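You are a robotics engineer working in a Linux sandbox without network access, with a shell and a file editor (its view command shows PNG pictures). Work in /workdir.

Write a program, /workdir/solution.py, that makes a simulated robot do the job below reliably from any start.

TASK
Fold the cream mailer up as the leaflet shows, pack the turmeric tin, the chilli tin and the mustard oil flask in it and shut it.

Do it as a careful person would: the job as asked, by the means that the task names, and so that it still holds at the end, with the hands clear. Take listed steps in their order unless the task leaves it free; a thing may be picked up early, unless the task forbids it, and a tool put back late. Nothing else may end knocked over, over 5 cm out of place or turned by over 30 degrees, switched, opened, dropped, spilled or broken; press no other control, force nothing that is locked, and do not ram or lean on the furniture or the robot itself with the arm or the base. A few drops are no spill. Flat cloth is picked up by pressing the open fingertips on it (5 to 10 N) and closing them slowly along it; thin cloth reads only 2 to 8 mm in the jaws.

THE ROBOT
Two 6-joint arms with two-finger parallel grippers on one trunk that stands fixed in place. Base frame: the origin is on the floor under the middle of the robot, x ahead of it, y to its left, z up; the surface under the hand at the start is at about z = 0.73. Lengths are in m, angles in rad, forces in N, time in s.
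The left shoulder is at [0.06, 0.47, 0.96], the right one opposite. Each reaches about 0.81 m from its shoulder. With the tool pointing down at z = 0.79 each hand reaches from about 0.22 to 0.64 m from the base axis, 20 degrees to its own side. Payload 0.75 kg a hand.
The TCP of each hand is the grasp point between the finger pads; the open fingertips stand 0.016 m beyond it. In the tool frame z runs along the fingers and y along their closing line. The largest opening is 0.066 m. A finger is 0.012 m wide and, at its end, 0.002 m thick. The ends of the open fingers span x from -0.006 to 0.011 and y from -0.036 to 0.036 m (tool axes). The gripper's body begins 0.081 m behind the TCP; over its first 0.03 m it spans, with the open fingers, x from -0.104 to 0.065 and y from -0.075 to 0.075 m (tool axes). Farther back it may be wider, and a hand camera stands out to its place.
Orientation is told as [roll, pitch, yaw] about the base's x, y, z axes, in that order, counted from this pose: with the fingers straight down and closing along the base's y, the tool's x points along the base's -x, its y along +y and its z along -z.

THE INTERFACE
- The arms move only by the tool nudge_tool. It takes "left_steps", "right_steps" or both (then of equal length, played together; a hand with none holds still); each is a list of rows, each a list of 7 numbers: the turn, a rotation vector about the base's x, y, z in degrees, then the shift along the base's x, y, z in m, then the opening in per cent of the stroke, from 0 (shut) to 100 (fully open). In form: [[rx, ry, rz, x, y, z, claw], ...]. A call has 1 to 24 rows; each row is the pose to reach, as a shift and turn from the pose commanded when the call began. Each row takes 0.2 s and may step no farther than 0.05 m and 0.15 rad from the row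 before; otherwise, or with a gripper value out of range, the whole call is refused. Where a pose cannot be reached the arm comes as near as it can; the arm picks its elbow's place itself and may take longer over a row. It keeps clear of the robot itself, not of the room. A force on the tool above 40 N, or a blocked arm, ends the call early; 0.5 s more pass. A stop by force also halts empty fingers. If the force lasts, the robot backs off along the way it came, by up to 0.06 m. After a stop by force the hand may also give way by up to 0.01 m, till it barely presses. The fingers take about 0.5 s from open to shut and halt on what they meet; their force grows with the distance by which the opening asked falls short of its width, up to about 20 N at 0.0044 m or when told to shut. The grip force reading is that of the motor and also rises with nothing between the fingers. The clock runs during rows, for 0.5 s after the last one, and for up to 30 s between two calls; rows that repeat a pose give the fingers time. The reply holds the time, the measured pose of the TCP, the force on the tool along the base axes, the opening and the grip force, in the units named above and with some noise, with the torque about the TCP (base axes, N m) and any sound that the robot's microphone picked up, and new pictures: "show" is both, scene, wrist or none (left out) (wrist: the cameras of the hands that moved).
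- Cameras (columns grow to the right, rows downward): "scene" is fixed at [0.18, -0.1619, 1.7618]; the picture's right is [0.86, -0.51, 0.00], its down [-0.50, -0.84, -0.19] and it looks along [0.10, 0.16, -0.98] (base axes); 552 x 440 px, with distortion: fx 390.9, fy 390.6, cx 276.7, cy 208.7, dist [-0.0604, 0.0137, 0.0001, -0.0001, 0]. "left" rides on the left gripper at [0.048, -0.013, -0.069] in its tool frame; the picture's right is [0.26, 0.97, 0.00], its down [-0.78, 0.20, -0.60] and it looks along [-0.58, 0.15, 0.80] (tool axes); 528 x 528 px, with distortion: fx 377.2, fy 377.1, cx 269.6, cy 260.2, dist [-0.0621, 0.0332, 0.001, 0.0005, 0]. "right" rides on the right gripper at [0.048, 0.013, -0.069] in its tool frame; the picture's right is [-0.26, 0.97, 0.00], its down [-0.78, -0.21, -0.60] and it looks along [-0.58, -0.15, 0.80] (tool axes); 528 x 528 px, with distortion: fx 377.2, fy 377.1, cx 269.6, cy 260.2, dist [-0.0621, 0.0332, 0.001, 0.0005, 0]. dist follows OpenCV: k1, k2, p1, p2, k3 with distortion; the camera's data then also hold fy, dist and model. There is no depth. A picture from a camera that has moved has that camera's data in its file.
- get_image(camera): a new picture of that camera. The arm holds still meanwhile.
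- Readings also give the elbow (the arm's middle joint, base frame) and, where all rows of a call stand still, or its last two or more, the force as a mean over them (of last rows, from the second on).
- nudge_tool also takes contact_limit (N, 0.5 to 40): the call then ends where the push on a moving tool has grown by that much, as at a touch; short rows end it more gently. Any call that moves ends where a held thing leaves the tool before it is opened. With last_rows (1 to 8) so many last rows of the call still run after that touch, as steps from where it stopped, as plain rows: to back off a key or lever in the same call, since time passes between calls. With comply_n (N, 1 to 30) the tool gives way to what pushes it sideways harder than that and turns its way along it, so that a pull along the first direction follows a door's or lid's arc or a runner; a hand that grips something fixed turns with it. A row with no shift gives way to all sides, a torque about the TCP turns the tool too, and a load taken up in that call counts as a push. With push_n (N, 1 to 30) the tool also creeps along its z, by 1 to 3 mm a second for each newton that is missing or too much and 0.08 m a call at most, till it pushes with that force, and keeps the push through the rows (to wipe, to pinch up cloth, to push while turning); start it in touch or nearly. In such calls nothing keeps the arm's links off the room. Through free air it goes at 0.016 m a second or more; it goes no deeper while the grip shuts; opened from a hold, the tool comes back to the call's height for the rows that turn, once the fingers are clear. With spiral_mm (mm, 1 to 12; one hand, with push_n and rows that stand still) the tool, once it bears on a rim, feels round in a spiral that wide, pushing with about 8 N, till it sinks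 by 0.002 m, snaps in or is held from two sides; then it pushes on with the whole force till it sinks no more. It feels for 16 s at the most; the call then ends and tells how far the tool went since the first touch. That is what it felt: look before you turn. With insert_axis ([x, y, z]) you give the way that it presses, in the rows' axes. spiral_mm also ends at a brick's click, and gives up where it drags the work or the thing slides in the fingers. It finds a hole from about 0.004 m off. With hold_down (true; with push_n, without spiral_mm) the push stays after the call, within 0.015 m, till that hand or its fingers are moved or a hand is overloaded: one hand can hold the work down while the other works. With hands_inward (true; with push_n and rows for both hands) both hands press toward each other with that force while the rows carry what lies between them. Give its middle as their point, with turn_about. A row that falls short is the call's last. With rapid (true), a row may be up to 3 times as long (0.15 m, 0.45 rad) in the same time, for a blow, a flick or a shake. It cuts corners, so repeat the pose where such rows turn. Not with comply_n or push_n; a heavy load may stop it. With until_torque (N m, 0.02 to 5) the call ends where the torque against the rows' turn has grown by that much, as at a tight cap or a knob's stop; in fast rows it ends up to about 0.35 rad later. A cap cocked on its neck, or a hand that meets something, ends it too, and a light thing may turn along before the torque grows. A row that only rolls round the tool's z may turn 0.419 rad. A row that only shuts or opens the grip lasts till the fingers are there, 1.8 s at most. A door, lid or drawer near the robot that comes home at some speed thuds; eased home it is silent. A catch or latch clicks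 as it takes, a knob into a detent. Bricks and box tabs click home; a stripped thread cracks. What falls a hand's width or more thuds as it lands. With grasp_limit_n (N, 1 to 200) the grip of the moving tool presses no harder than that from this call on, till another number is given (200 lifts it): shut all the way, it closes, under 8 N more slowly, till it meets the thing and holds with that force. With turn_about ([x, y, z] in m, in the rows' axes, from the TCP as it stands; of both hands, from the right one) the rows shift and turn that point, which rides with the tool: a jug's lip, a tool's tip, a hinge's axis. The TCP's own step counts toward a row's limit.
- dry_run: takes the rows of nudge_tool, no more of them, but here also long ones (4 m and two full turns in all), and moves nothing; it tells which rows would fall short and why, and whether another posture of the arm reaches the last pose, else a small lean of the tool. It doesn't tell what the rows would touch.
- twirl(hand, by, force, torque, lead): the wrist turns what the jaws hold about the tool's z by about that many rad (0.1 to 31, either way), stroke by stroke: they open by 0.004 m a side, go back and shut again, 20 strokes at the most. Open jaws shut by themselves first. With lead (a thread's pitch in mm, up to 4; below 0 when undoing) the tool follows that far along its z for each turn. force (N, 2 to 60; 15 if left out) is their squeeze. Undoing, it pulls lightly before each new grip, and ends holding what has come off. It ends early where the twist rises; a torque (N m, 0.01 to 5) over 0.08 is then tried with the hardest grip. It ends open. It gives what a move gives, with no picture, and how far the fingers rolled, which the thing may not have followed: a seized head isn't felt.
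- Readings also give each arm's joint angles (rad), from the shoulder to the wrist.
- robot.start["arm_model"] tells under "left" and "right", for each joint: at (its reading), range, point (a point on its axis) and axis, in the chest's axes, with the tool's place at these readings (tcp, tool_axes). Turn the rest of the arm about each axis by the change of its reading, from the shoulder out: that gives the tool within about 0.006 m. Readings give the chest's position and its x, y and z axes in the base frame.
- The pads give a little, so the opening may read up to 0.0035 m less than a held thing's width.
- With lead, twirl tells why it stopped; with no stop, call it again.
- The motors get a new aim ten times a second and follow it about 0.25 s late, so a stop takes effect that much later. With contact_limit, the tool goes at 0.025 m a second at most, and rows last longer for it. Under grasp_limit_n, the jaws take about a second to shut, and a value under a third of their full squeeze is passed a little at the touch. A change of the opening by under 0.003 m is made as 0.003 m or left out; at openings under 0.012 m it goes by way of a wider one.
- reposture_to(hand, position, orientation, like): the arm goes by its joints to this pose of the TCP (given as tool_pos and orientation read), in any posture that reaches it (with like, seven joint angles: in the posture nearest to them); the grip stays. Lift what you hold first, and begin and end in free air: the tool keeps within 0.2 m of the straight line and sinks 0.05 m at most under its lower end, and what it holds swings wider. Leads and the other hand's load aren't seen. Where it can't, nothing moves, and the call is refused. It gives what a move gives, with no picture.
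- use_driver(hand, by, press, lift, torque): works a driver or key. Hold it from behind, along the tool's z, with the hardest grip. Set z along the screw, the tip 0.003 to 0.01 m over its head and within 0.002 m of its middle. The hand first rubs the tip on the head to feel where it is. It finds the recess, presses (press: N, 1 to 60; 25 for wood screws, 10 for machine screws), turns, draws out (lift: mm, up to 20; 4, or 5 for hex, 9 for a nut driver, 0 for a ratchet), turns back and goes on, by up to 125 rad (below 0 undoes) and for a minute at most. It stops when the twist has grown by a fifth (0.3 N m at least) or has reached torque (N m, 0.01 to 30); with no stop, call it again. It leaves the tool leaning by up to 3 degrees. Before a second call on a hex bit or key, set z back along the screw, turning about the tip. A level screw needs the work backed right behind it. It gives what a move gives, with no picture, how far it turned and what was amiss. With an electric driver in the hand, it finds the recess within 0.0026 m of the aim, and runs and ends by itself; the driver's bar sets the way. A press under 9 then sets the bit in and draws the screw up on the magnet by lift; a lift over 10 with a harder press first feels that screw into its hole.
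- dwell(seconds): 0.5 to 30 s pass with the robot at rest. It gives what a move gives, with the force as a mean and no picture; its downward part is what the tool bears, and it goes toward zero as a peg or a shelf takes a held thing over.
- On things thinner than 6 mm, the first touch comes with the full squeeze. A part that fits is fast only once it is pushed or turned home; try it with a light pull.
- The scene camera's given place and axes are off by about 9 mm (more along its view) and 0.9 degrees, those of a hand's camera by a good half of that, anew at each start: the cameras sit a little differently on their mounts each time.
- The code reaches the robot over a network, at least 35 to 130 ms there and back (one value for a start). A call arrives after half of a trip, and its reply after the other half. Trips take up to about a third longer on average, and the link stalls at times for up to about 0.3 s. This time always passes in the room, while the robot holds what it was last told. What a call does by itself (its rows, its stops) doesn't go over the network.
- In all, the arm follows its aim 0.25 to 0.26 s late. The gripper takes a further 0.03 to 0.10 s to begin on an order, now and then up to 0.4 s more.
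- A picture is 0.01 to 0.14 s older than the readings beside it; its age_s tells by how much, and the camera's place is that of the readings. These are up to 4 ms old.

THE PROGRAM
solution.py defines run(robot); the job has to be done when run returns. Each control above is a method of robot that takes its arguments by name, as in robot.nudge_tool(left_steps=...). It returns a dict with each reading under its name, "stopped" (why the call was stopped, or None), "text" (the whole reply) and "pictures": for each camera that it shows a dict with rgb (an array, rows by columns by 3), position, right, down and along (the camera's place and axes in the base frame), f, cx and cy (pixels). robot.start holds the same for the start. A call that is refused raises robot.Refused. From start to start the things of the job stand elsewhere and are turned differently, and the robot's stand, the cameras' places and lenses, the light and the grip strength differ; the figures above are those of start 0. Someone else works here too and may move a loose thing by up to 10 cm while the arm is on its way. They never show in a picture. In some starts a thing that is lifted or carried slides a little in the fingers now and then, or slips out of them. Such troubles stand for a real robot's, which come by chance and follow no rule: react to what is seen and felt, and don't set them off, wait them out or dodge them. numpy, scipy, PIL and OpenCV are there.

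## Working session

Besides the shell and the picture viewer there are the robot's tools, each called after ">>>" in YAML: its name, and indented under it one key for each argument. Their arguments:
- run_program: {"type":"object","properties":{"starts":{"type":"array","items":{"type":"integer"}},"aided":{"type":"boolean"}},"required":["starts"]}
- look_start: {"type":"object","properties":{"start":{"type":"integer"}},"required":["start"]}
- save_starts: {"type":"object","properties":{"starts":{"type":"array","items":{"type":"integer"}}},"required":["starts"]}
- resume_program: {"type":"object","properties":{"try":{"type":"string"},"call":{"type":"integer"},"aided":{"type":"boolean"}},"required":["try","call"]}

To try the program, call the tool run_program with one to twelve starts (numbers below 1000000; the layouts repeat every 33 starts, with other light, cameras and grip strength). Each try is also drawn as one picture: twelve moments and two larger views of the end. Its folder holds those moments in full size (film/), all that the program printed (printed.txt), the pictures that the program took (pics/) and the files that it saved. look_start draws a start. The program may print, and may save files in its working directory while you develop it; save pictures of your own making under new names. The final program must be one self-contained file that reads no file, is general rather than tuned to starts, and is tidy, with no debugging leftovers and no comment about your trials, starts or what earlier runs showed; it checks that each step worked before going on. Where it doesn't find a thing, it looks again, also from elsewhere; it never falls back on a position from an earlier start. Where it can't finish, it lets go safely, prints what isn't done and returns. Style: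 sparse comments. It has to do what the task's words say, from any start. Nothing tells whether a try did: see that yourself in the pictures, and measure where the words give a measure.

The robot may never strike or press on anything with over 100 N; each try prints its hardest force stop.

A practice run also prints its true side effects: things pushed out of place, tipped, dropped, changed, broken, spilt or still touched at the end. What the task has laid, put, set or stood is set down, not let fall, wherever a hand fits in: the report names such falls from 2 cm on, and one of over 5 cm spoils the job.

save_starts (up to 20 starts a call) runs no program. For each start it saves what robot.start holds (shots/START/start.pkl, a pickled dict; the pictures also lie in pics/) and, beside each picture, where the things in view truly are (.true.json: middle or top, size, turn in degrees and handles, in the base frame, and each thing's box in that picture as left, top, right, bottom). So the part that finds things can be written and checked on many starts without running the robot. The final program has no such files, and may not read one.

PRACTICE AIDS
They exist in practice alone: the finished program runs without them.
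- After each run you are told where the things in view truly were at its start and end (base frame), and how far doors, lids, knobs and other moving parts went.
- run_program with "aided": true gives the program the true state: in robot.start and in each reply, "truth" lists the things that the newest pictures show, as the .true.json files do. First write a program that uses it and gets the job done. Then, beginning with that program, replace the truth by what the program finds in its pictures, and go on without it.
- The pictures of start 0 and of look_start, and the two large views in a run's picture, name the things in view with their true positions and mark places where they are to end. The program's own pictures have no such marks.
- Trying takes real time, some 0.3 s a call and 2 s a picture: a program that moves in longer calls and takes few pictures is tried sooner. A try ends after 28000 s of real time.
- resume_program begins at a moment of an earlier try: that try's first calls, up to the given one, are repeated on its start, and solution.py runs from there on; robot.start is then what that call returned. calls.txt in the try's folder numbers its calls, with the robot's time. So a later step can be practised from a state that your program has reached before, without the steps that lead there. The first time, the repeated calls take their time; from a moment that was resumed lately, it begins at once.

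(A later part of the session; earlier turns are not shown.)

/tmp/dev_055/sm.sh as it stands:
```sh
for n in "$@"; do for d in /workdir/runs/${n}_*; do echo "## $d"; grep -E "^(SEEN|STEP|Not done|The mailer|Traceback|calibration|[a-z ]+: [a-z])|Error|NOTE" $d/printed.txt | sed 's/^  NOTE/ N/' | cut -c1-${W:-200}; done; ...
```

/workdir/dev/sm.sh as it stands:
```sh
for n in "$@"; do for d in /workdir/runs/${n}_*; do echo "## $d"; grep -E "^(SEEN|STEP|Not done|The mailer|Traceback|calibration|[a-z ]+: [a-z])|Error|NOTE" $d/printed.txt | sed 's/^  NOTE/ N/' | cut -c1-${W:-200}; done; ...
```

>>> run_program:
  starts: [47,61,43,38]
  aided: true

```text
start 47: the program ran to its end; ended at 983 s after 422 calls; force stops 0; side effects: none; picture: runs/057_start47/film.png
truly, at the start (base frame, m): cream mailer middle [0.398, -0.12, 0.743], turned -90.0 degrees; turmeric tin middle [0.417, 0.192, 0.755], turned 101.0 degrees; cream mailer inside top [0.402, -0.12, 0.744], turned -90.0 degrees; chilli tin middle [0.571, 0.042, 0.755], turned -20.0 degrees; mustard oil flask middle [0.432, -0.386, 0.752], turned 90.0 degrees; cream mailer right back ear middle [0.473, -0.23, 0.743], turned to 0.0 degrees (shut 90.0, open 0.0); cream mailer right outer wall middle [0.398, -0.237, 0.743], turned to 0.0 degrees (shut 90.0, open 0.0); cream mailer right wall top middle [0.398, -0.265, 0.743], turned to -0.0 degrees (shut 90.0, open 0.0); cream mailer right inner wall middle [0.398, -0.293, 0.743], turned to -0.0 degrees (shut 90.0, open 0.0); cream mailer right lid wing middle [0.552, -0.222, 0.743], turned to 0.0 degrees (shut 90.0, open 0.0); cream mailer right front ear middle [0.323, -0.23, 0.743], turned to -0.0 degrees (shut 90.0, open 0.0);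 cream mailer left inner wall middle [0.398, 0.053, 0.743], turned to -0.0 degrees (shut 90.0, open 0.0); cream mailer back wall middle [0.475, -0.12, 0.743], turned to -0.0 degrees (shut 90.0, open 0.0); cream mailer left wall top middle [0.398, 0.025, 0.743], turned to -0.0 degrees (shut 90.0, open 0.0); blue styling board middle [0.463, -0.12, 0.736], turned -90.0 degrees; cream mailer left front ear middle [0.323, -0.01, 0.743], turned to -0.0 degrees (shut 90.0, open 0.0)
truly, at the end (base frame, m): cream mailer middle [0.368, -0.008, 0.743], turned -93.0 degrees; cream mailer left lid wing middle [0.37, 0.073, 0.809], turned to 92.9 degrees (shut 90.0, open 0.0); cream mailer right lid wing middle [0.36, -0.089, 0.809], turned to 93.6 degrees (shut 90.0, open 0.0); cream mailer left wall top middle [0.373, 0.08, 0.795], turned to 87.6 degrees (shut 90.0, open 0.0); cream mailer right wall top middle [0.362, -0.097, 0.795], turned to 86.2 degrees (shut 90.0, open 0.0); cream mailer left outer wall middle [0.373, 0.083, 0.769], turned to 89.5 degrees (shut 90.0, open 0.0); cream mailer right outer wall middle [0.362, -0.099, 0.769], turned to 89.5 degrees (shut 90.0, open 0.0); cream mailer right inner wall middle [0.363, -0.094, 0.77], turned to 93.0 degrees (shut 90.0, open 0.0); cream mailer tuck flap middle [0.315, -0.005, 0.841], turned to 61.3 degrees (shut 90.0, open 0.0); cream mailer lid middle [0.377, -0.009, 0.823], turned to 54.1 degrees (shut 90.0, open 0.0); blue styling board middle [0.464, -0.12, 0.736], turned -90.0 degrees; cream mailer front wall middle [0.317, -0.005, 0.769], turned to 90.8 degrees (shut 90.0, open 0.0); cream mailer back wall middle [0.418, -0.011, 0.769], turned to 91.2 degrees (shut 90.0, open 0.0); red towel middle [0.621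, 0.378, 0.755], its own corners [[0.714, 0.306, 0.731], [0.607, 0.398, 0.731], [0.571, 0.312, 0.731], [0.702, 0.422, 0.731]], 21% lying open
truly, parts that move: cream mailer right back ear turns from 90 (shut) to 0 (open) degrees: 0 at the start, -1.1 to 168.1 on the way, 89.5 at the end; cream mailer right outer wall turns from 90 (shut) to 0 (open) degrees: 0 at the start, 0 to 90.8 on the way, 89.5 at the end; cream mailer right wall top turns from 90 (shut) to 0 (open) degrees: -0 at the start, -0.4 to 87.9 on the way, 86.2 at the end; cream mailer right inner wall turns from 90 (shut) to 0 (open) degrees: -0 at the start, -0.4 to 107.2 on the way, 93 at the end; cream mailer right lid wing turns from 90 (shut) to 0 (open) degrees: 0 at the start, 0 to 167.4 on the way, 93.6 at the end; cream mailer right front ear turns from 90 (shut) to 0 (open) degrees: -0 at the start, -27.7 to 162.7 on the way, 89.5 at the end; cream mailer left inner wall turns from 90 (shut) to 0 (open) degrees: -0 at the start, -0 to 108.9 on the way, 91.5 at the end; cream mailer back wall turns from 90 (shut) to 0 (open) degrees: -0 at the start, -0 to 143.5 on the way, 91.2 at the end
[0,-2,2] R [-21,123,125] g37 F[3,2,-1] [381]
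shut t901 L [-11,20,76] g66 F[-2,4,1] R [-21,123,125] g37 F[2,1,-1] [382]
shut t903 L [-15,20,58] g66 F[2,-1,8] R [-21,123,125] g37 F[3,1,-2] [383]
shut t904 L [-15,20,57] g66 F[4,-4,15] R [-21,123,125] g37 F[2,2,-2] [384]
shut t906 L [-17,21,141] g66 F[1,-1,-3] R [-21,123,125] g37 F[1,1,-2] [385]
rest t913 L [0,169,195] g66 F[3,-1,-3] R [0,171,196] g66 F[2,3,-1] [387]
SEEN[390] t913 348,-14,0.8 (352,-13,1,tilt0) L57/54 TF60/61 LLW92/93 RLW92/94 RWT90/86 RIW90/93 t:1,39 c:5,-68 m:2,-11
STEP shut the lid
shut t924 L [2,22,115] g66 F[0,-1,1] R [-24,92,52] g37 F[-6,-11,19] [392]
shut t924 L [-2,21,111] g66 F[2,-2,1] R [-24,92,51] g37 F[-5,-10,19] [393]
shut t926 L [-3,21,111] g66 F[1,0,1] R [-23,122,124] g38 F[3,2,-2] [394]
shut t927 L [-2,20,96] g66 F[1,0,2] R [-24,122,124] g38 F[2,3,-3] [395]
shut t930 L [-5,20,91] g35 F[1,-5,-1] R [-24,123,124] g38 F[2,2,-2] [396]
shut t933 L [-11,19,81] g35 F[-1,-1,2] R [-24,123,124] g38 F[2,2,-2] [397]
shut t936 L [-12,20,76] g66 F[-2,5,1] R [-24,123,125] g38 F[2,1,-2] [398]
shut t937 L [-15,21,57] g66 F[0,3,8] R [-24,123,125] g38 F[1,2,-3] [399]
shut t939 L [-15,20,57] g66 F[3,-4,15] R [-24,123,125] g38 F[2,2,-2] [400]
shut t941 L [-16,21,141] g66 F[0,0,-2] R [-25,123,125] g38 F[1,2,-2] [401]
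rest t947 L [-1,171,195] g66 F[4,-2,-2] R [-1,171,196] g66 F[3,1,-2] [403]
SEEN[406] t947 355,-11,-1.5 (359,-10,-2,tilt0) L57/54 TF60/61 LLW91/93 RLW92/94 RWT90/86 RIW90/93 t:-7,36 c:1,-70 m:-5,-14
STEP shut the lid
shut t958 L [1,19,115] g66 F[0,-1,2] R [-23,91,53] g37 F[-6,-10,20] [408]
shut t959 L [-3,19,108] g66 F[3,-3,0] R [-23,91,52] g37 F[-6,-9,20] [409]
shut t961 L [-4,19,107] g66 F[1,-2,0] R [-23,119,123] g38 F[2,3,-3] [410]
shut t962 L [-4,18,95] g66 F[0,0,2] R [-24,120,124] g38 F[3,2,-3] [411]
shut t965 L [-5,20,91] g37 F[3,-6,-2] R [-24,120,124] g38 F[1,2,-3] [412]
shut t968 L [-12,19,81] g36 F[-1,0,1] R [-24,120,124] g38 F[2,2,-2] [413]
shut t971 L [-12,20,76] g66 F[-2,4,1] R [-25,121,124] g38 F[2,1,-1] [414]
shut t972 L [-15,20,57] g66 F[0,2,10] R [-25,121,124] g38 F[1,2,-2] [415]
shut t974 L [-15,20,57] g66 F[3,-3,16] R [-25,121,125] g38 F[1,2,-2] [416]
shut t976 L [-16,20,141] g66 F[0,0,-2] R [-25,121,125] g38 F[1,1,-1] [417]
rest t982 L [0,171,194] g66 F[3,-2,-1] R [-1,171,196] g66 F[2,1,-2] [419]
SEEN[422] t982 363,-9,-3.4 (368,-8,-3,tilt0) L58/54 TF59/61 LLW91/93 RLW92/94 RWT90/86 RIW90/93 t:-17,33 c:-5,-72 m:-13,-16
STEP shut the lid
Not done: could not shut the lid.

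start 61: the program ran to its end; ended at 774 s after 328 calls; force stops 0; side effects: none; picture: runs/057_start61/film.png
truly, at the start (base frame, m): cream mailer middle [0.348, -0.07, 0.743], turned -90.0 degrees; turmeric tin middle [0.299, 0.2, 0.755], turned 178.0 degrees; cream mailer inside top [0.352, -0.07, 0.744], turned -90.0 degrees; chilli tin middle [0.465, 0.185, 0.755], turned -154.0 degrees; mustard oil flask middle [0.32, -0.296, 0.752], turned 10.0 degrees; cream mailer right back ear middle [0.423, -0.18, 0.743], turned to 0.0 degrees (shut 90.0, open 0.0); cream mailer right wall top middle [0.348, -0.215, 0.743], turned to -0.0 degrees (shut 90.0, open 0.0); cream mailer right outer wall middle [0.348, -0.187, 0.743], turned to 0.0 degrees (shut 90.0, open 0.0); cream mailer right inner wall middle [0.348, -0.243, 0.743], turned to -0.0 degrees (shut 90.0, open 0.0); cream mailer left inner wall middle [0.348, 0.103, 0.743], turned to -0.0 degrees (shut 90.0, open 0.0); cream mailer left wall top middle [0.348, 0.075, 0.743], turned to -0.0 degrees (shut 90.0, open 0.0); cream mailer left outer wall middle [0.348, 0.047, 0.743], turned to 0.0 degrees (shut 90.0, open 0.0); cream mailer right lid wing middle [0.503, -0.171, 0.743], turned to 0.0 degrees (shut 90.0, open 0.0); cream mailer left front ear middle [0.273, 0.041, 0.743], turned to -0.0 degrees (shut 90.0, open 0.0); cream mailer right front ear middle [0.273, -0.18, 0.743], turned to -0.0 degrees (shut 90.0, open 0.0); cream mailer left back ear middle [0.423, 0.041, 0.743], turned to 0.0 degrees (shut 90.0, open 0.0)
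truly, at the end (base frame, m): cream mailer left wall top middle [0.326, 0.069, 0.795], turned to 89.8 degrees (shut 90.0, open 0.0); cream mailer right wall top middle [0.335, -0.108, 0.795], turned to 89.2 degrees (shut 90.0, open 0.0); cream mailer left outer wall middle [0.326, 0.072, 0.769], turned to 89.5 degrees (shut 90.0, open 0.0); cream mailer left lid wing middle [0.325, 0.062, 0.774], turned to 92.9 degrees (shut 90.0, open 0.0); cream mailer left inner wall middle [0.326, 0.067, 0.77], turned to 89.4 degrees (shut 90.0, open 0.0); cream mailer right outer wall middle [0.336, -0.11, 0.769], turned to 89.5 degrees (shut 90.0, open 0.0); cream mailer right lid wing middle [0.334, -0.101, 0.774], turned to 91.9 degrees (shut 90.0, open 0.0); cream mailer right inner wall middle [0.335, -0.105, 0.77], turned to 90.0 degrees (shut 90.0, open 0.0); cream mailer lid middle [0.33, -0.019, 0.793], turned to 90.9 degrees (shut 90.0, open 0.0); cream mailer back wall middle [0.381, -0.016, 0.769], turned to 91.5 degrees (shut 90.0, open 0.0); cream mailer front wall middle [0.279, -0.022, 0.769], turned to 89.0 degrees (shut 90.0, open 0.0); cream mailer tuck flap middle [0.281, -0.022, 0.768], turned to 88.6 degrees (shut 90.0, open 0.0); blue styling board middle [0.413, -0.07, 0.736], turned -90.0 degrees; red towel middle [0.571, 0.428, 0.755], its own corners [[0.664, 0.356, 0.731], [0.557, 0.448, 0.731], [0.521, 0.362, 0.731], [0.651, 0.473, 0.731]], 21% lying open; mailer leaflet middle [0.748, -0.126, 0.863], turned -97.0 degrees
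truly, parts that move: cream mailer right back ear turns from 90 (shut) to 0 (open) degrees: 0 at the start, -1 to 166.8 on the way, 89.5 at the end; cream mailer right wall top turns from 90 (shut) to 0 (open) degrees: -0 at the start, -0 to 90.6 on the way, 89.2 at the end; cream mailer right outer wall turns from 90 (shut) to 0 (open) degrees: 0 at the start, 0 to 90.9 on the way, 89.5 at the end; cream mailer right inner wall turns from 90 (shut) to 0 (open) degrees: -0 at the start, -0 to 107.3 on the way, 90 at the end; cream mailer left inner wall turns from 90 (shut) to 0 (open) degrees: -0 at the start, -0 to 106.3 on the way, 89.4 at the end; cream mailer left wall top turns from 90 (shut) to 0 (open) degrees: -0 at the start, -1.4 to 103 on the way, 89.8 at the end; cream mailer left outer wall turns from 90 (shut) to 0 (open) degrees: 0 at the start, -1.5 to 90.5 on the way, 89.5 at the end; cream mailer right lid wing turns from 90 (shut) to 0 (open) degrees: 0 at the start, 0 to 163.9 on the way, 91.9 at the end
ront t680 L [-52,10,25] g1 F[1,-4,14] R [-6,168,197] g66 F[3,1,-2] [288]
fold_wing t685 L [-52,10,25] g1 F[1,-2,14] R [74,115,96] g66 F[-3,-1,1] [289]
fold_wing t689 L [-52,10,25] g1 F[1,-2,14] R [47,62,95] g9 F[3,2,-3] [290]
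fold_wing t691 L [-52,10,25] g1 F[1,-2,14] R [45,62,95] g9 F[3,2,-2] [291]
fold_wing t693 L [-52,11,25] g1 F[0,-2,14] R [22,157,128] g40 F[4,1,-3] [292]
leave_fron t695 L [-78,10,23] g66 F[4,-5,-2] R [21,159,129] g40 F[3,2,-2] [293]
leave_fron t697 L [-79,43,132] g66 F[2,-5,-1] R [21,159,129] g40 F[3,2,-2] [294]
rest t704 L [0,171,196] g66 F[4,-1,-2] R [0,170,197] g66 F[3,2,-1] [296]
SEEN[299] t704 342,-21,0.7 (339,-22,1,tilt0) TF74/75 RLW92/92 t:2,49 c:-2,-60 m:10,-6
STEP fold the left wing
hold_front t710 L [0,169,196] g66 F[2,-1,-2] R [-79,9,26] g66 F[-1,-3,1] [300]
hold_front t713 L [0,170,196] g66 F[2,-1,-1] R [-51,10,25] g1 F[2,6,16] [301]
fold_wing t718 L [74,114,95] g66 F[-3,2,2] R [-52,10,25] g1 F[2,5,16] [302]
fold_wing t722 L [46,62,95] g9 F[4,-2,-1] R [-52,11,25] g1 F[2,4,14] [303]
fold_wing t724 L [46,61,95] g9 F[4,-3,-2] R [-52,10,25] g1 F[1,3,15] [304]
fold_wing t726 L [21,157,128] g40 F[4,-2,-2] R [-52,10,25] g1 F[0,3,15] [305]
leave_fron t728 L [20,158,128] g40 F[3,-2,-3] R [-78,10,24] g66 F[3,3,-2] [306]
leave_fron t730 L [20,158,129] g40 F[2,-2,-2] R [-79,44,132] g66 F[1,1,-3] [307]
rest t737 L [1,170,196] g65 F[4,-1,-2] R [-1,171,197] g66 F[4,1,-2] [309]
SEEN[312] t737 342,-22,-0.1 (339,-22,0,tilt0) TF74/75 LLW91/93 RLW90/92 t:5,49 c:4,-60 m:14,-3
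STEP shut the lid
shut t747 L [59,20,132] g65 F[0,0,3] R [-25,91,52] g38 F[-5,-9,19] [314]
shut t750 L [4,20,106] g65 F[5,-6,0] R [-25,90,52] g38 F[-5,-8,18] [315]
shut t751 L [3,20,106] g65 F[5,-4,0] R [-23,120,124] g38 F[2,2,-2] [316]
shut t752 L [-1,20,99] g65 F[2,-1,3] R [-23,121,124] g38 F[3,3,-1] [317]
shut t756 L [-7,18,93] g34 F[2,-5,1] R [-24,121,124] g38 F[3,2,-1] [318]
shut t758 L [-12,17,82] g35 F[0,-1,4] R [-24,122,124] g38 F[2,2,-2] [319]
shut t761 L [-12,20,78] g64 F[-1,4,2] R [-24,122,124] g38 F[1,1,-2] [320]
shut t763 L [-17,21,53] g66 F[2,0,9] R [-24,122,125] g38 F[1,1,-1] [321]
shut t765 L [-17,21,52] g66 F[3,-6,18] R [-24,122,125] g38 F[2,1,-1] [322]
shut t767 L [-16,20,142] g66 F[1,-1,-2] R [-24,122,125] g38 F[1,2,-2] [323]
rest t773 L [0,170,196] g66 F[4,-3,-2] R [0,171,197] g66 F[3,1,-1] [325]
SEEN[328] t773 333,-19,2.5 (331,-19,3,tilt0) L92/91 TF86/89 LLW91/93 RLW90/92 t:16,45/3,51 c:9,-64/4,-57 m:22,-7/14,-3
The mailer is folded, packed and shut.

start 43: the program ran to its end; ended at 898 s after 409 calls; force stops 1, the hardest at 43 N; side effects: none; picture: runs/057_start43/film.png
truly, at the start (base frame, m): cream mailer middle [0.348, -0.02, 0.743], turned -90.0 degrees; turmeric tin middle [0.292, 0.27, 0.755], turned 110.0 degrees; cream mailer inside top [0.352, -0.02, 0.744], turned -90.0 degrees; chilli tin middle [0.451, 0.197, 0.755], turned -177.0 degrees; mustard oil flask middle [0.439, -0.2, 0.752], turned 11.0 degrees; cream mailer right outer wall middle [0.348, -0.137, 0.743], turned to 0.0 degrees (shut 90.0, open 0.0); cream mailer right wall top middle [0.348, -0.165, 0.743], turned to -0.0 degrees (shut 90.0, open 0.0); cream mailer right front ear middle [0.273, -0.13, 0.743], turned to -0.0 degrees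 (shut 90.0, open 0.0); cream mailer right back ear middle [0.423, -0.13, 0.743], turned to 0.0 degrees (shut 90.0, open 0.0); cream mailer front wall middle [0.271, -0.02, 0.743], turned to 0.0 degrees (shut 90.0, open 0.0); cream mailer back wall middle [0.425, -0.02, 0.743], turned to -0.0 degrees (shut 90.0, open 0.0); blue styling board middle [0.413, -0.02, 0.736], turned -90.0 degrees; cream mailer right inner wall middle [0.348, -0.193, 0.743], turned to -0.0 degrees (shut 90.0, open 0.0); cream mailer right lid wing middle [0.502, -0.121, 0.743], turned to 0.0 degrees (shut 90.0, open 0.0); cream mailer lid middle [0.501, -0.02, 0.743], turned to -0.0 degrees (shut 90.0, open 0.0); cream mailer left outer wall middle [0.348, 0.097, 0.743], turned to 0.0 degrees (shut 90.0, open 0.0)
truly, at the end (base frame, m): cream mailer middle [0.457, 0.163, 0.743], turned -53.0 degrees; turmeric tin middle [0.426, 0.199, 0.757], turned 99.0 degrees; chilli tin middle [0.486, 0.106, 0.757], turned -117.0 degrees; mustard oil flask middle [0.459, 0.154, 0.754], turned 32.0 degrees; cream mailer tuck flap middle [0.445, 0.154, 0.883], turned to 68.8 degrees (shut 90.0, open 0.0); cream mailer left front ear middle [0.38, 0.217, 0.767], turned to 89.4 degrees (shut 90.0, open 0.0); cream mailer left lid wing middle [0.416, 0.235, 0.833], turned to 92.3 degrees (shut 90.0, open 0.0); cream mailer front wall middle [0.416, 0.133, 0.769], turned to 90.0 degrees (shut 90.0, open 0.0); cream mailer left wall top middle [0.403, 0.234, 0.795], turned to 88.7 degrees (shut 90.0, open 0.0); cream mailer left outer wall middle [0.402, 0.236, 0.769], turned to 89.5 degrees (shut 90.0, open 0.0); cream mailer left inner wall middle [0.405, 0.232, 0.77], turned to 90.5 degrees (shut 90.0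, open 0.0); cream mailer lid middle [0.48, 0.181, 0.84], turned to 24.8 degrees (shut 90.0, open 0.0); blue styling board middle [0.413, -0.02, 0.736], turned -90.0 degrees; cream mailer right front ear middle [0.487, 0.075, 0.767], turned to 89.4 degrees (shut 90.0, open 0.0); cream mailer right wall top middle [0.51, 0.092, 0.795], turned to 86.6 degrees (shut 90.0, open 0.0); cream mailer right inner wall middle [0.508, 0.095, 0.77], turned to 92.6 degrees (shut 90.0, open 0.0)
truly, parts that move: cream mailer right outer wall turns from 90 (shut) to 0 (open) degrees: 0 at the start, 0 to 90.9 on the way, 89.5 at the end; cream mailer right wall top turns from 90 (shut) to 0 (open) degrees: -0 at the start, -0 to 94.4 on the way, 86.6 at the end; cream mailer right front ear turns from 90 (shut) to 0 (open) degrees: -0 at the start, -27.7 to 164.1 on the way, 89.4 at the end; cream mailer right back ear turns from 90 (shut) to 0 (open) degrees: 0 at the start, -1.2 to 168.2 on the way, 89.5 at the end; cream mailer front wall turns from 90 (shut) to 0 (open) degrees: 0 at the start, 0 to 149.4 on the way, 90 at the end; cream mailer back wall turns from 90 (shut) to 0 (open) degrees: -0 at the start, -0 to 144 on the way, 90.5 at the end; cream mailer right inner wall turns from 90 (shut) to 0 (open) degrees: -0 at the start, -0 to 107.1 on the way, 92.6 at the end; cream mailer right lid wing turns from 90 (shut) to 0 (open) degrees: 0 at the start, 0 to 167.2 on the way, 93.4 at the end
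d_front t863 L [1,172,196] g66 F[3,-1,-1] R [-58,10,28] g24 F[-5,-7,2] [387]
  NOTE 388 nudge_tool ['stops so far: 1, the hardest at 43 N']
hold_front t864 L [1,172,196] g66 F[2,0,-1] R [-53,9,28] g0 F[-6,-7,2] [388]
  NOTE 389 nudge_tool ['stops so far: 1, the hardest at 43 N']
move_tray t867 L [1,251,196] g66 F[2,0,0] R [-51,11,25] g0 F[3,5,-2] [389]
  NOTE 390 nudge_tool ['stops so far: 1, the hardest at 43 N']
leave_fron t869 L [1,251,196] g66 F[1,0,0] R [-57,10,24] g24 F[3,6,-2] [390]
  NOTE 391 nudge_tool ['stops so far: 1, the hardest at 43 N']
leave_fron t870 L [1,251,195] g66 F[2,-2,-1] R [-57,42,135] g24 F[3,5,-1] [391]
  NOTE 392 nudge_tool ['stops so far: 1, the hardest at 43 N']
rest t873 L [-1,171,197] g66 F[-3,2,1] R [0,170,197] g66 F[4,1,0] [392]
  NOTE 396 nudge_tool ['stops so far: 1, the hardest at 43 N']
rest t878 L [-1,170,196] g66 F[3,-1,0] R [2,169,198] g66 F[-9,-5,0] [396]
SEEN[399] t878 435,124,34.2 (436,123,34,tilt0) L27/25 TF66/69 LLW91/92 RLW92/93 RWT90/87 t:-115,-29/-1,46 c:-174,-125/-8,-65 m:-139,-74/-3,-10
STEP move the tray
  NOTE 400 nudge_tool ['stops so far: 1, the hardest at 43 N']
hold_front t883 L [0,172,196] g66 F[3,-1,-1] R [-56,11,27] g24 F[2,2,2] [400]
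  NOTE 401 nudge_tool ['stops so far: 1, the hardest at 43 N']
hold_front t885 L [-1,173,195] g66 F[2,0,-1] R [-50,10,28] g0 F[3,4,-2] [401]
  NOTE 402 nudge_tool ['stops so far: 1, the hardest at 43 N']
move_tray t889 L [-3,286,196] g66 F[2,0,-1] R [-51,9,24] g0 F[3,5,-1] [402]
  NOTE 403 nudge_tool ['stops so far: 1, the hardest at 43 N']
leave_fron t891 L [-3,286,195] g66 F[2,0,-1] R [-57,9,24] g24 F[3,5,-2] [403]
  NOTE 404 nudge_tool ['stops so far: 1, the hardest at 43 N']
leave_fron t892 L [-3,287,195] g66 F[1,0,-1] R [-58,46,131] g24 F[-1,2,-2] [404]
  NOTE 405 nudge_tool ['stops so far: 1, the hardest at 43 N']
rest t895 L [-1,171,197] g66 F[-3,1,0] R [1,170,197] g66 F[3,2,-2] [405]
  NOTE 409 nudge_tool ["right hand out of reach, approached as far as the arm can: row 6 (row 6: the arm would meet the robot's body; short by 0.004 m and 0.0 rad)", 'stops so far: 1, the hardest at 43 N']
rest t898 L [1,170,196] g66 F[2,-4,-1] R [5,169,198] g66 F[2,2,-1] [409]
SEEN[409] t898 172,-83,0.4 (457,163,37,tilt0) L28/25 TF66/69 LLW91/92 RLW92 RWT90/87 t:185,117/256,280 c:190,4/315,187 m:190,66/289,235
Not done: a move ended early: right hand out of reach, approached as far as the arm can: row 6 (row 6: the arm would meet the robot's body; short by 0.004 m and 0.0 rad).

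start 38: the program ran to its end; ended at 774 s after 327 calls; force stops 0; side effects: none; picture: runs/057_start38/film.png
truly, at the start (base frame, m): cream mailer middle [0.348, -0.12, 0.743], turned -90.0 degrees; turmeric tin middle [0.362, 0.224, 0.755], turned 162.0 degrees; cream mailer inside top [0.352, -0.12, 0.744], turned -90.0 degrees; chilli tin middle [0.478, 0.059, 0.755], turned 13.0 degrees; mustard oil flask middle [0.427, -0.501, 0.752], turned 145.0 degrees; cream mailer left inner wall middle [0.348, 0.053, 0.743], turned to -0.0 degrees (shut 90.0, open 0.0); cream mailer left wall top middle [0.348, 0.025, 0.743], turned to -0.0 degrees (shut 90.0, open 0.0); cream mailer right back ear middle [0.423, -0.23, 0.743], turned to 0.0 degrees (shut 90.0, open 0.0); cream mailer left outer wall middle [0.348, -0.003, 0.743], turned to 0.0 degrees (shut 90.0, open 0.0); cream mailer right wall top middle [0.348, -0.265, 0.743], turned to -0.0 degrees (shut 90.0, open 0.0); cream mailer right inner wall middle [0.348, -0.293, 0.743], turned to -0.0 degrees (shut 90.0, open 0.0); cream mailer right outer wall middle [0.348, -0.237, 0.743], turned to 0.0 degrees (shut 90.0, open 0.0); cream mailer right lid wing middle [0.502, -0.222, 0.743], turned to 0.0 degrees (shut 90.0, open 0.0); cream mailer left front ear middle [0.273, -0.01, 0.743], turned to -0.0 degrees (shut 90.0, open 0.0); cream mailer left back ear middle [0.423, -0.01, 0.743], turned to 0.0 degrees (shut 90.0, open 0.0); cream mailer back wall middle [0.425, -0.12, 0.743], turned to -0.0 degrees (shut 90.0, open 0.0)
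truly, at the end (base frame, m): cream mailer left wall top middle [0.33, 0.07, 0.795], turned to 89.0 degrees (shut 90.0, open 0.0); cream mailer right wall top middle [0.34, -0.107, 0.795], turned to 86.8 degrees (shut 90.0, open 0.0); cream mailer left outer wall middle [0.33, 0.072, 0.769], turned to 89.5 degrees (shut 90.0, open 0.0); cream mailer left lid wing middle [0.329, 0.063, 0.774], turned to 92.9 degrees (shut 90.0, open 0.0); cream mailer left inner wall middle [0.33, 0.067, 0.77], turned to 90.2 degrees (shut 90.0, open 0.0); cream mailer right outer wall middle [0.34, -0.11, 0.769], turned to 89.5 degrees (shut 90.0, open 0.0); cream mailer right lid wing middle [0.339, -0.1, 0.774], turned to 92.5 degrees (shut 90.0, open 0.0); cream mailer right inner wall middle [0.34, -0.105, 0.77], turned to 92.4 degrees (shut 90.0, open 0.0); blue styling board middle [0.414, -0.12, 0.736], turned -90.0 degrees; cream mailer lid middle [0.335, -0.019, 0.793], turned to 90.9 degrees (shut 90.0, open 0.0); cream mailer back wall middle [0.385, -0.016, 0.769], turned to 91.5 degrees (shut 90.0, open 0.0); cream mailer front wall middle [0.284, -0.022, 0.769], turned to 89.0 degrees (shut 90.0, open 0.0); cream mailer tuck flap middle [0.286, -0.022, 0.768], turned to 88.6 degrees (shut 90.0, open 0.0); red towel middle [0.571, 0.378, 0.755], its own corners [[0.664, 0.306, 0.731], [0.557, 0.398, 0.731], [0.521, 0.312, 0.731], [0.652, 0.422, 0.731]], 21% lying open
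truly, parts that move: cream mailer left inner wall turns from 90 (shut) to 0 (open) degrees: -0 at the start, -0 to 106.8 on the way, 90.2 at the end; cream mailer left wall top turns from 90 (shut) to 0 (open) degrees: -0 at the start, -1.3 to 103.1 on the way, 89 at the end; cream mailer right back ear turns from 90 (shut) to 0 (open) degrees: 0 at the start, -1 to 167.2 on the way, 89.5 at the end; cream mailer left outer wall turns from 90 (shut) to 0 (open) degrees: 0 at the start, -1.4 to 90.5 on the way, 89.5 at the end; cream mailer right wall top turns from 90 (shut) to 0 (open) degrees: -0 at the start, -0 to 88.5 on the way, 86.8 at the end; cream mailer right inner wall turns from 90 (shut) to 0 (open) degrees: -0 at the start, -0 to 108.4 on the way, 92.4 at the end; cream mailer right outer wall turns from 90 (shut) to 0 (open) degrees: 0 at the start, 0 to 91.1 on the way, 89.5 at the end; cream mailer right lid wing turns from 90 (shut) to 0 (open) degrees: 0 at the start, 0 to 165.2 on the way, 92.5 at the end
ront t682 L [-52,10,26] g1 F[1,-5,15] R [-7,168,196] g66 F[3,1,-1] [287]
fold_wing t687 L [-52,10,26] g1 F[1,-6,15] R [74,114,95] g66 F[-3,-2,2] [288]
fold_wing t691 L [-52,10,26] g1 F[0,-4,15] R [46,61,95] g9 F[5,2,-2] [289]
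fold_wing t693 L [-52,10,26] g1 F[0,-4,16] R [46,61,95] g9 F[3,2,-3] [290]
fold_wing t695 L [-51,10,26] g1 F[0,-2,14] R [22,158,128] g40 F[3,1,-2] [291]
leave_fron t697 L [-78,9,23] g66 F[2,-6,-3] R [22,159,129] g40 F[4,0,-2] [292]
leave_fron t698 L [-78,43,133] g66 F[2,-5,-1] R [21,159,129] g40 F[3,1,-2] [293]
rest t706 L [1,171,196] g66 F[3,-2,0] R [0,171,197] g64 F[4,1,-1] [295]
SEEN[298] t706 344,-25,0.5 (343,-21,1,tilt0) TF74/75 RLW91/93 t:0,51 c:6,-58 m:1,-0
STEP fold the left wing
hold_front t712 L [0,171,196] g66 F[2,-2,-2] R [-78,10,27] g64 F[-3,-3,1] [299]
hold_front t715 L [0,171,196] g66 F[3,-2,-1] R [-52,10,25] g1 F[2,6,16] [300]
fold_wing t720 L [73,115,95] g66 F[-4,2,1] R [-53,11,25] g1 F[1,4,11] [301]
fold_wing t724 L [47,61,95] g5 F[4,-1,-2] R [-53,11,25] g1 F[0,2,12] [302]
fold_wing t726 L [46,60,95] g9 F[3,-2,-2] R [-53,11,25] g1 F[0,2,13] [303]
fold_wing t728 L [24,159,128] g40 F[4,-3,-3] R [-53,11,25] g1 F[1,2,14] [304]
leave_fron t730 L [23,159,128] g40 F[4,-2,-3] R [-78,11,24] g66 F[3,4,-3] [305]
leave_fron t732 L [23,160,128] g40 F[2,-2,-4] R [-79,44,132] g66 F[0,2,-1] [306]
rest t738 L [0,170,197] g66 F[4,-2,-2] R [0,171,198] g66 F[3,1,-1] [308]
SEEN[311] t738 342,-26,0.7 (342,-22,1,tilt0) TF74/75 LLW92/93 RLW91/92 t:3,51 c:10,-59 m:4,-0
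STEP shut the lid
shut t749 L [59,19,133] g66 F[1,-1,2] R [-24,91,54] g37 F[-5,-10,22] [313]
shut t751 L [3,20,107] g66 F[4,-6,0] R [-24,90,54] g37 F[-5,-10,21] [314]
shut t753 L [3,20,107] g66 F[4,-4,1] R [-23,121,123] g38 F[3,2,-2] [315]
shut t754 L [-1,19,99] g66 F[1,0,4] R [-23,121,125] g38 F[2,2,-1] [316]
shut t757 L [-7,18,94] g35 F[2,-6,0] R [-23,122,125] g38 F[1,2,-2] [317]
shut t759 L [-14,17,83] g36 F[-2,0,3] R [-23,122,125] g38 F[2,1,-2] [318]
shut t762 L [-10,19,78] g66 F[-2,5,2] R [-24,122,125] g38 F[2,1,-2] [319]
shut t764 L [-17,21,53] g66 F[1,-1,10] R [-24,122,125] g38 F[2,1,-2] [320]
shut t765 L [-17,21,53] g66 F[2,-6,19] R [-24,122,126] g38 F[1,1,-1] [321]
shut t767 L [-17,20,143] g66 F[0,0,-2] R [-24,122,126] g38 F[1,0,-1] [322]
rest t774 L [1,171,197] g66 F[3,-2,-2] R [-1,171,197] g66 F[2,1,-1] [324]
SEEN[327] t774 334,-23,2.6 (335,-19,3,tilt0) L92/91 TF135/89 LLW92/93 RLW92/92 t:13,47/8,56 c:16,-62/14,-53 m:12,-4/9,5
The mailer is folded, packed and shut.
```

```bash
cd /workdir; W=150 sh dev/sm.sh 057 | grep -v "stops so far: 1, the hardest at 43 N'\]$" | grep -v "^ N.*heard" | awk '/^##/{k=$2} k~/43|47/{print}' | grep -v "^STEP" | cut -c1-170
```

```text
## /workdir/runs/057_start43
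calibration [346.65 -18.91   0.1 ] [0.6 1.  1.1 1.1 1.1 0.3 1.5 1.2 0.9 0.7 0.9 1.5 1.1 0.5]
SEEN[37] t59 347,-18,0.2 (348,-20,0,tilt0) t:-/-54,289 c:101,216 m:90,-180
SEEN[46] t81 347,-19,0.2 (348,-20,0,tilt0) t:-54,291 c:101,216 m:90,-180
SEEN[64] t119 347,-18,0.2 (348,-20,0,tilt0) t:-54,290 c:-/89,278 m:89,-180
SEEN[73] t142 347,-18,0.2 (348,-20,0,tilt0) t:-54,290 c:89,280 m:89,-180
SEEN[91] t180 347,-18,0.2 (348,-20,0,tilt0) t:-54,290 c:89,280 m:87,-278
SEEN[106] t214 345,-16,0.4 (347,-18,0,tilt0) FW88/89 LFE-3/-12 RFE-3/-12 t:-51,289 c:91,278 m:88,-281
SEEN[125] t265 343,-14,-0.0 (344,-16,0,tilt0) FW87 BW83 LFE-3/-12 RFE-3/-12 t:-51,286 c:91,276 m:92,-282
SEEN[140] t304 342,-13,0.8 (344,-14,1,tilt0) FW85 BW82 LFE-3/-12 RFE92/92 RBE95/95 t:-47,285 c:95,273 m:89,-284
SEEN[155] t344 341,-14,0.6 (343,-15,0,tilt0) FW85 BW85 LFE90/90 LBE94/93 RFE92/92 RBE95/95 t:-46,286 c:95,274 m:91,-283
SEEN[175] t389 340,-16,0.6 (341,-17,0,tilt0) FW85 BW83 LFE89/90 LBE93/93 LLW3/1 LOW29/28 LWT27/34 LIW7/3 RFE92/92 RBE95/95 t:-45,288 c:96,276 m:92,-28
SEEN[195] t437 338,-14,0.6 (340,-15,0,tilt0) FW84 BW83 LFE89/90 LBE93/93 LLW3/1 LOW29/28 LWT27/34 LIW7/3 RFE92 RBE95 ROW28/26 RWT18/34 RIW18/5 t:-43,2
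SEEN[216] t487 337,-11,2.0 (338,-12,2,tilt0) L4 LFE89/90 LBE93/93 LOW29/28 LWT27/34 LIW7/3 t:-35,284 c:106,269 m:88,-287
SEEN[234] t532 335,-13,1.2 (336,-14,1,tilt0) t:-37,286 c:102,271 m:94,-284
SEEN[252] t578 335,-13,1.2 (336,-14,1,tilt0) t:-2,50 c:102,271 m:94,-285
SEEN[270] t622 335,-13,1.2 (336,-14,1,tilt0) t:-2,50 c:-2,-47 m:94,-285
SEEN[288] t666 335,-12,1.2 (336,-14,1,tilt0) t:-2,50 c:-1,-63 m:-3,-2
SEEN[303] t698 368,-13,1.0 (369,-14,1,tilt0) L4 TF64/66 t:-2,50 c:-1,-63 m:-3,-2
SEEN[312] t713 350,-14,0.6 (343,-16,0,tilt0) L4 TF64/55 t:-9,50 c:-4,-63 m:-7,-2
SEEN[325] t745 350,-13,0.5 (350,-15,0,tilt0) TF66/55 LLW3/1 RLW94/94 t:2,49 c:3,-64 m:7,-4
SEEN[338] t778 351,-15,1.1 (352,-16,1,tilt0) TF64/57 LLW92/93 RLW94/94 t:6,50 c:9,-63 m:10,-2
 N 347 nudge_tool ['stops so far: 1, the hardest at 43 N', 'stopped in row 5 (left hand): the force on the tool passed its limit at 43 N (the readings
shut the lid: a move ended early: stopped in row 5 (left hand): the force on the tool passed its limit at 43 N (the readings are from after the stop);
SEEN[360] t820 332,-18,8.5 (333,-19,8,tilt0) L26/22 TF64/69 LLW92/93 RLW93/94 t:32,49/10,51 c:20,-63/11,-62 m:29,-3/14,-3
SEEN[373] t838 377,24,17.3 (378,23,17,tilt0) L28/25 TF64/69 LLW92/92 RLW93/94 RWT90/87 t:-16,17/1,48 c:-45,-92/-1,-66 m:-27,-34/3,-7
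SEEN[386] t858 410,73,23.9 (411,71,24,tilt0) L27/25 TF65/69 LLW92/92 RLW93/93 RWT90/87 t:-64,-12/-0,46 c:-105,-118/-5,-65 m:-80,-62/-0,-8
SEEN[399] t878 435,124,34.2 (436,123,34,tilt0) L27/25 TF66/69 LLW91/92 RLW92/93 RWT90/87 t:-115,-29/-1,46 c:-174,-125/-8,-65 m:-139,-74/-3,-10
 N 409 nudge_tool ["right hand out of reach, approached as far as the arm can: row 6 (row 6: the arm would meet the robot's body; short by 0.004 m and
SEEN[409] t898 172,-83,0.4 (457,163,37,tilt0) L28/25 TF66/69 LLW91/92 RLW92 RWT90/87 t:185,117/256,280 c:190,4/315,187 m:190,66/289,235
Not done: a move ended early: right hand out of reach, approached as far as the arm can: row 6 (row 6: the arm would meet the robot's body; short by 0
## /workdir/runs/057_start47
calibration [ 394.9  -121.67    0.16] [1.3 0.5 1.5 1.5 2.1 1.8 1.8 0.4 1.1 0.6 0.6 1.1 1.  0.8]
SEEN[37] t59 395,-122,0.2 (398,-120,0,tilt0) t:18,311 c:171,161 m:33,-265
SEEN[52] t93 392,-119,0.5 (395,-117,0,tilt0) FW89/88 LFE-3/-12 RFE-2/-12 t:22,307 c:175,157 m:35,-269
SEEN[71] t145 340,-116,-0.2 (343,-114,0,tilt0) FW86 BW82 LFE-3/-12 RFE-3/-12 t:71,305 c:225,157 m:91,-270
SEEN[86] t186 339,-114,-0.0 (342,-112,0,tilt0) FW86 BW82 LFE-3/-12 RFE91/91 RBE94/94 t:73,303 c:226,154 m:90,-273
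SEEN[101] t224 339,-114,-0.3 (342,-112,0,tilt0) FW85 BW84 LFE90/91 LBE94/94 RFE91/91 RBE94/94 t:71,303 c:226,155 m:92,-273
SEEN[121] t269 339,-114,-0.4 (342,-112,-1,tilt0) FW84 BW84 LFE90/91 LBE94/94 LOW37/30 LWT9/33 LIW17/5 RFE91/91 RBE94/94 t:71,304 c:226,156 m:92,-272
SEEN[141] t318 338,-113,-0.5 (341,-111,-1,tilt0) FW84 BW83 LFE91/91 LBE94/94 LOW35/29 LWT10/33 LIW18/5 RFE90/91 RBE94/94 RWT-6 RIW6/1 t:71,303 c:227,1
SEEN[161] t367 337,-111,-0.4 (340,-109,-1,tilt0) FW84 BW82 LFE90/91 LBE94/94 LOW34/29 LWT12/33 LIW20/5 RFE91 RBE94/94 ROW23 RWT22/38 RIW26/5 t:73,300 
SEEN[181] t415 336,-109,-0.4 (339,-108,0,tilt0) FW84 BW83 LFE90/90 LBE94/94 LOW33/29 LWT12/33 LIW20/5 RFE90 RBE93 ROW84/89 RWT81/85 RIW93/94 t:74,299 
SEEN[201] t463 335,-107,0.4 (338,-105,0,tilt0) LFE90/90 LBE94/94 LOW32/29 LWT13/33 LIW20/5 t:79,295 c:232,145 m:93,-281
SEEN[222] t514 332,-108,-1.2 (335,-106,-1,tilt0) t:73,299 c:230,153 m:103,-276
SEEN[231] t533 342,-19,0.2 (344,-17,0,tilt0) t:72,209 c:227,58 m:87,-368
SEEN[248] t574 342,-19,0.3 (344,-17,0,tilt0) t:-2,50 c:226,58 m:87,-368
 N 260 nudge_tool ["left hand out of reach, approached as far as the arm can: row 7 (row 7: the arm would meet the robot's body; short by 0.004 m and 
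pack the chilli tin: a move ended early: left hand out of reach, approached as far as the arm can: row 7 (row 7: the arm would meet the robot's body; 
SEEN[269] t625 342,-19,0.2 (344,-17,0,tilt0) t:-2,50 c:-1,-50 m:87,-368
pack the mustard oil flask: the mustard oil flask is not where it was
SEEN[284] t662 341,-19,0.2 (344,-17,0,tilt0) t:-2,50 c:-1,-50 m:-/106,-280
SEEN[305] t713 341,-19,0.2 (344,-17,0,tilt0) t:-2,49 c:-1,-58 m:-2,-2
SEEN[316] t742 345,-23,1.4 (348,-21,1,tilt0) TF76/76 RWT90/87 t:-2,49 c:-1,-58 m:-2,-2
SEEN[329] t775 344,-23,0.4 (347,-21,0,tilt0) TF76/76 RLW92/94 RWT90/87 t:0,49 c:3,-57 m:1,-1
SEEN[342] t808 346,-25,1.0 (348,-23,1,tilt0) TF75/76 LLW91/93 RLW91/94 RWT90/86 t:4,50 c:7,-57 m:4,-0
SEEN[358] t844 333,-19,3.6 (338,-17,3,tilt0) L53/50 TF60/61 LLW92/93 RLW92/94 RWT90/86 t:18,43/13,52 c:17,-64/15,-54 m:16,-7/13,2
SEEN[374] t878 341,-17,1.7 (346,-15,2,tilt0) L56/53 TF60/61 LLW92/93 RLW92/94 RWT90/86 RIW90/93 t:9,42 c:11,-65 m:8,-8
SEEN[390] t913 348,-14,0.8 (352,-13,1,tilt0) L57/54 TF60/61 LLW92/93 RLW92/94 RWT90/86 RIW90/93 t:1,39 c:5,-68 m:2,-11
SEEN[406] t947 355,-11,-1.5 (359,-10,-2,tilt0) L57/54 TF60/61 LLW91/93 RLW92/94 RWT90/86 RIW90/93 t:-7,36 c:1,-70 m:-5,-14
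SEEN[422] t982 363,-9,-3.4 (368,-8,-3,tilt0) L58/54 TF59/61 LLW91/93 RLW92/94 RWT90/86 RIW90/93 t:-17,33 c:-5,-72 m:-13,-16
Not done: could not shut the lid.
```

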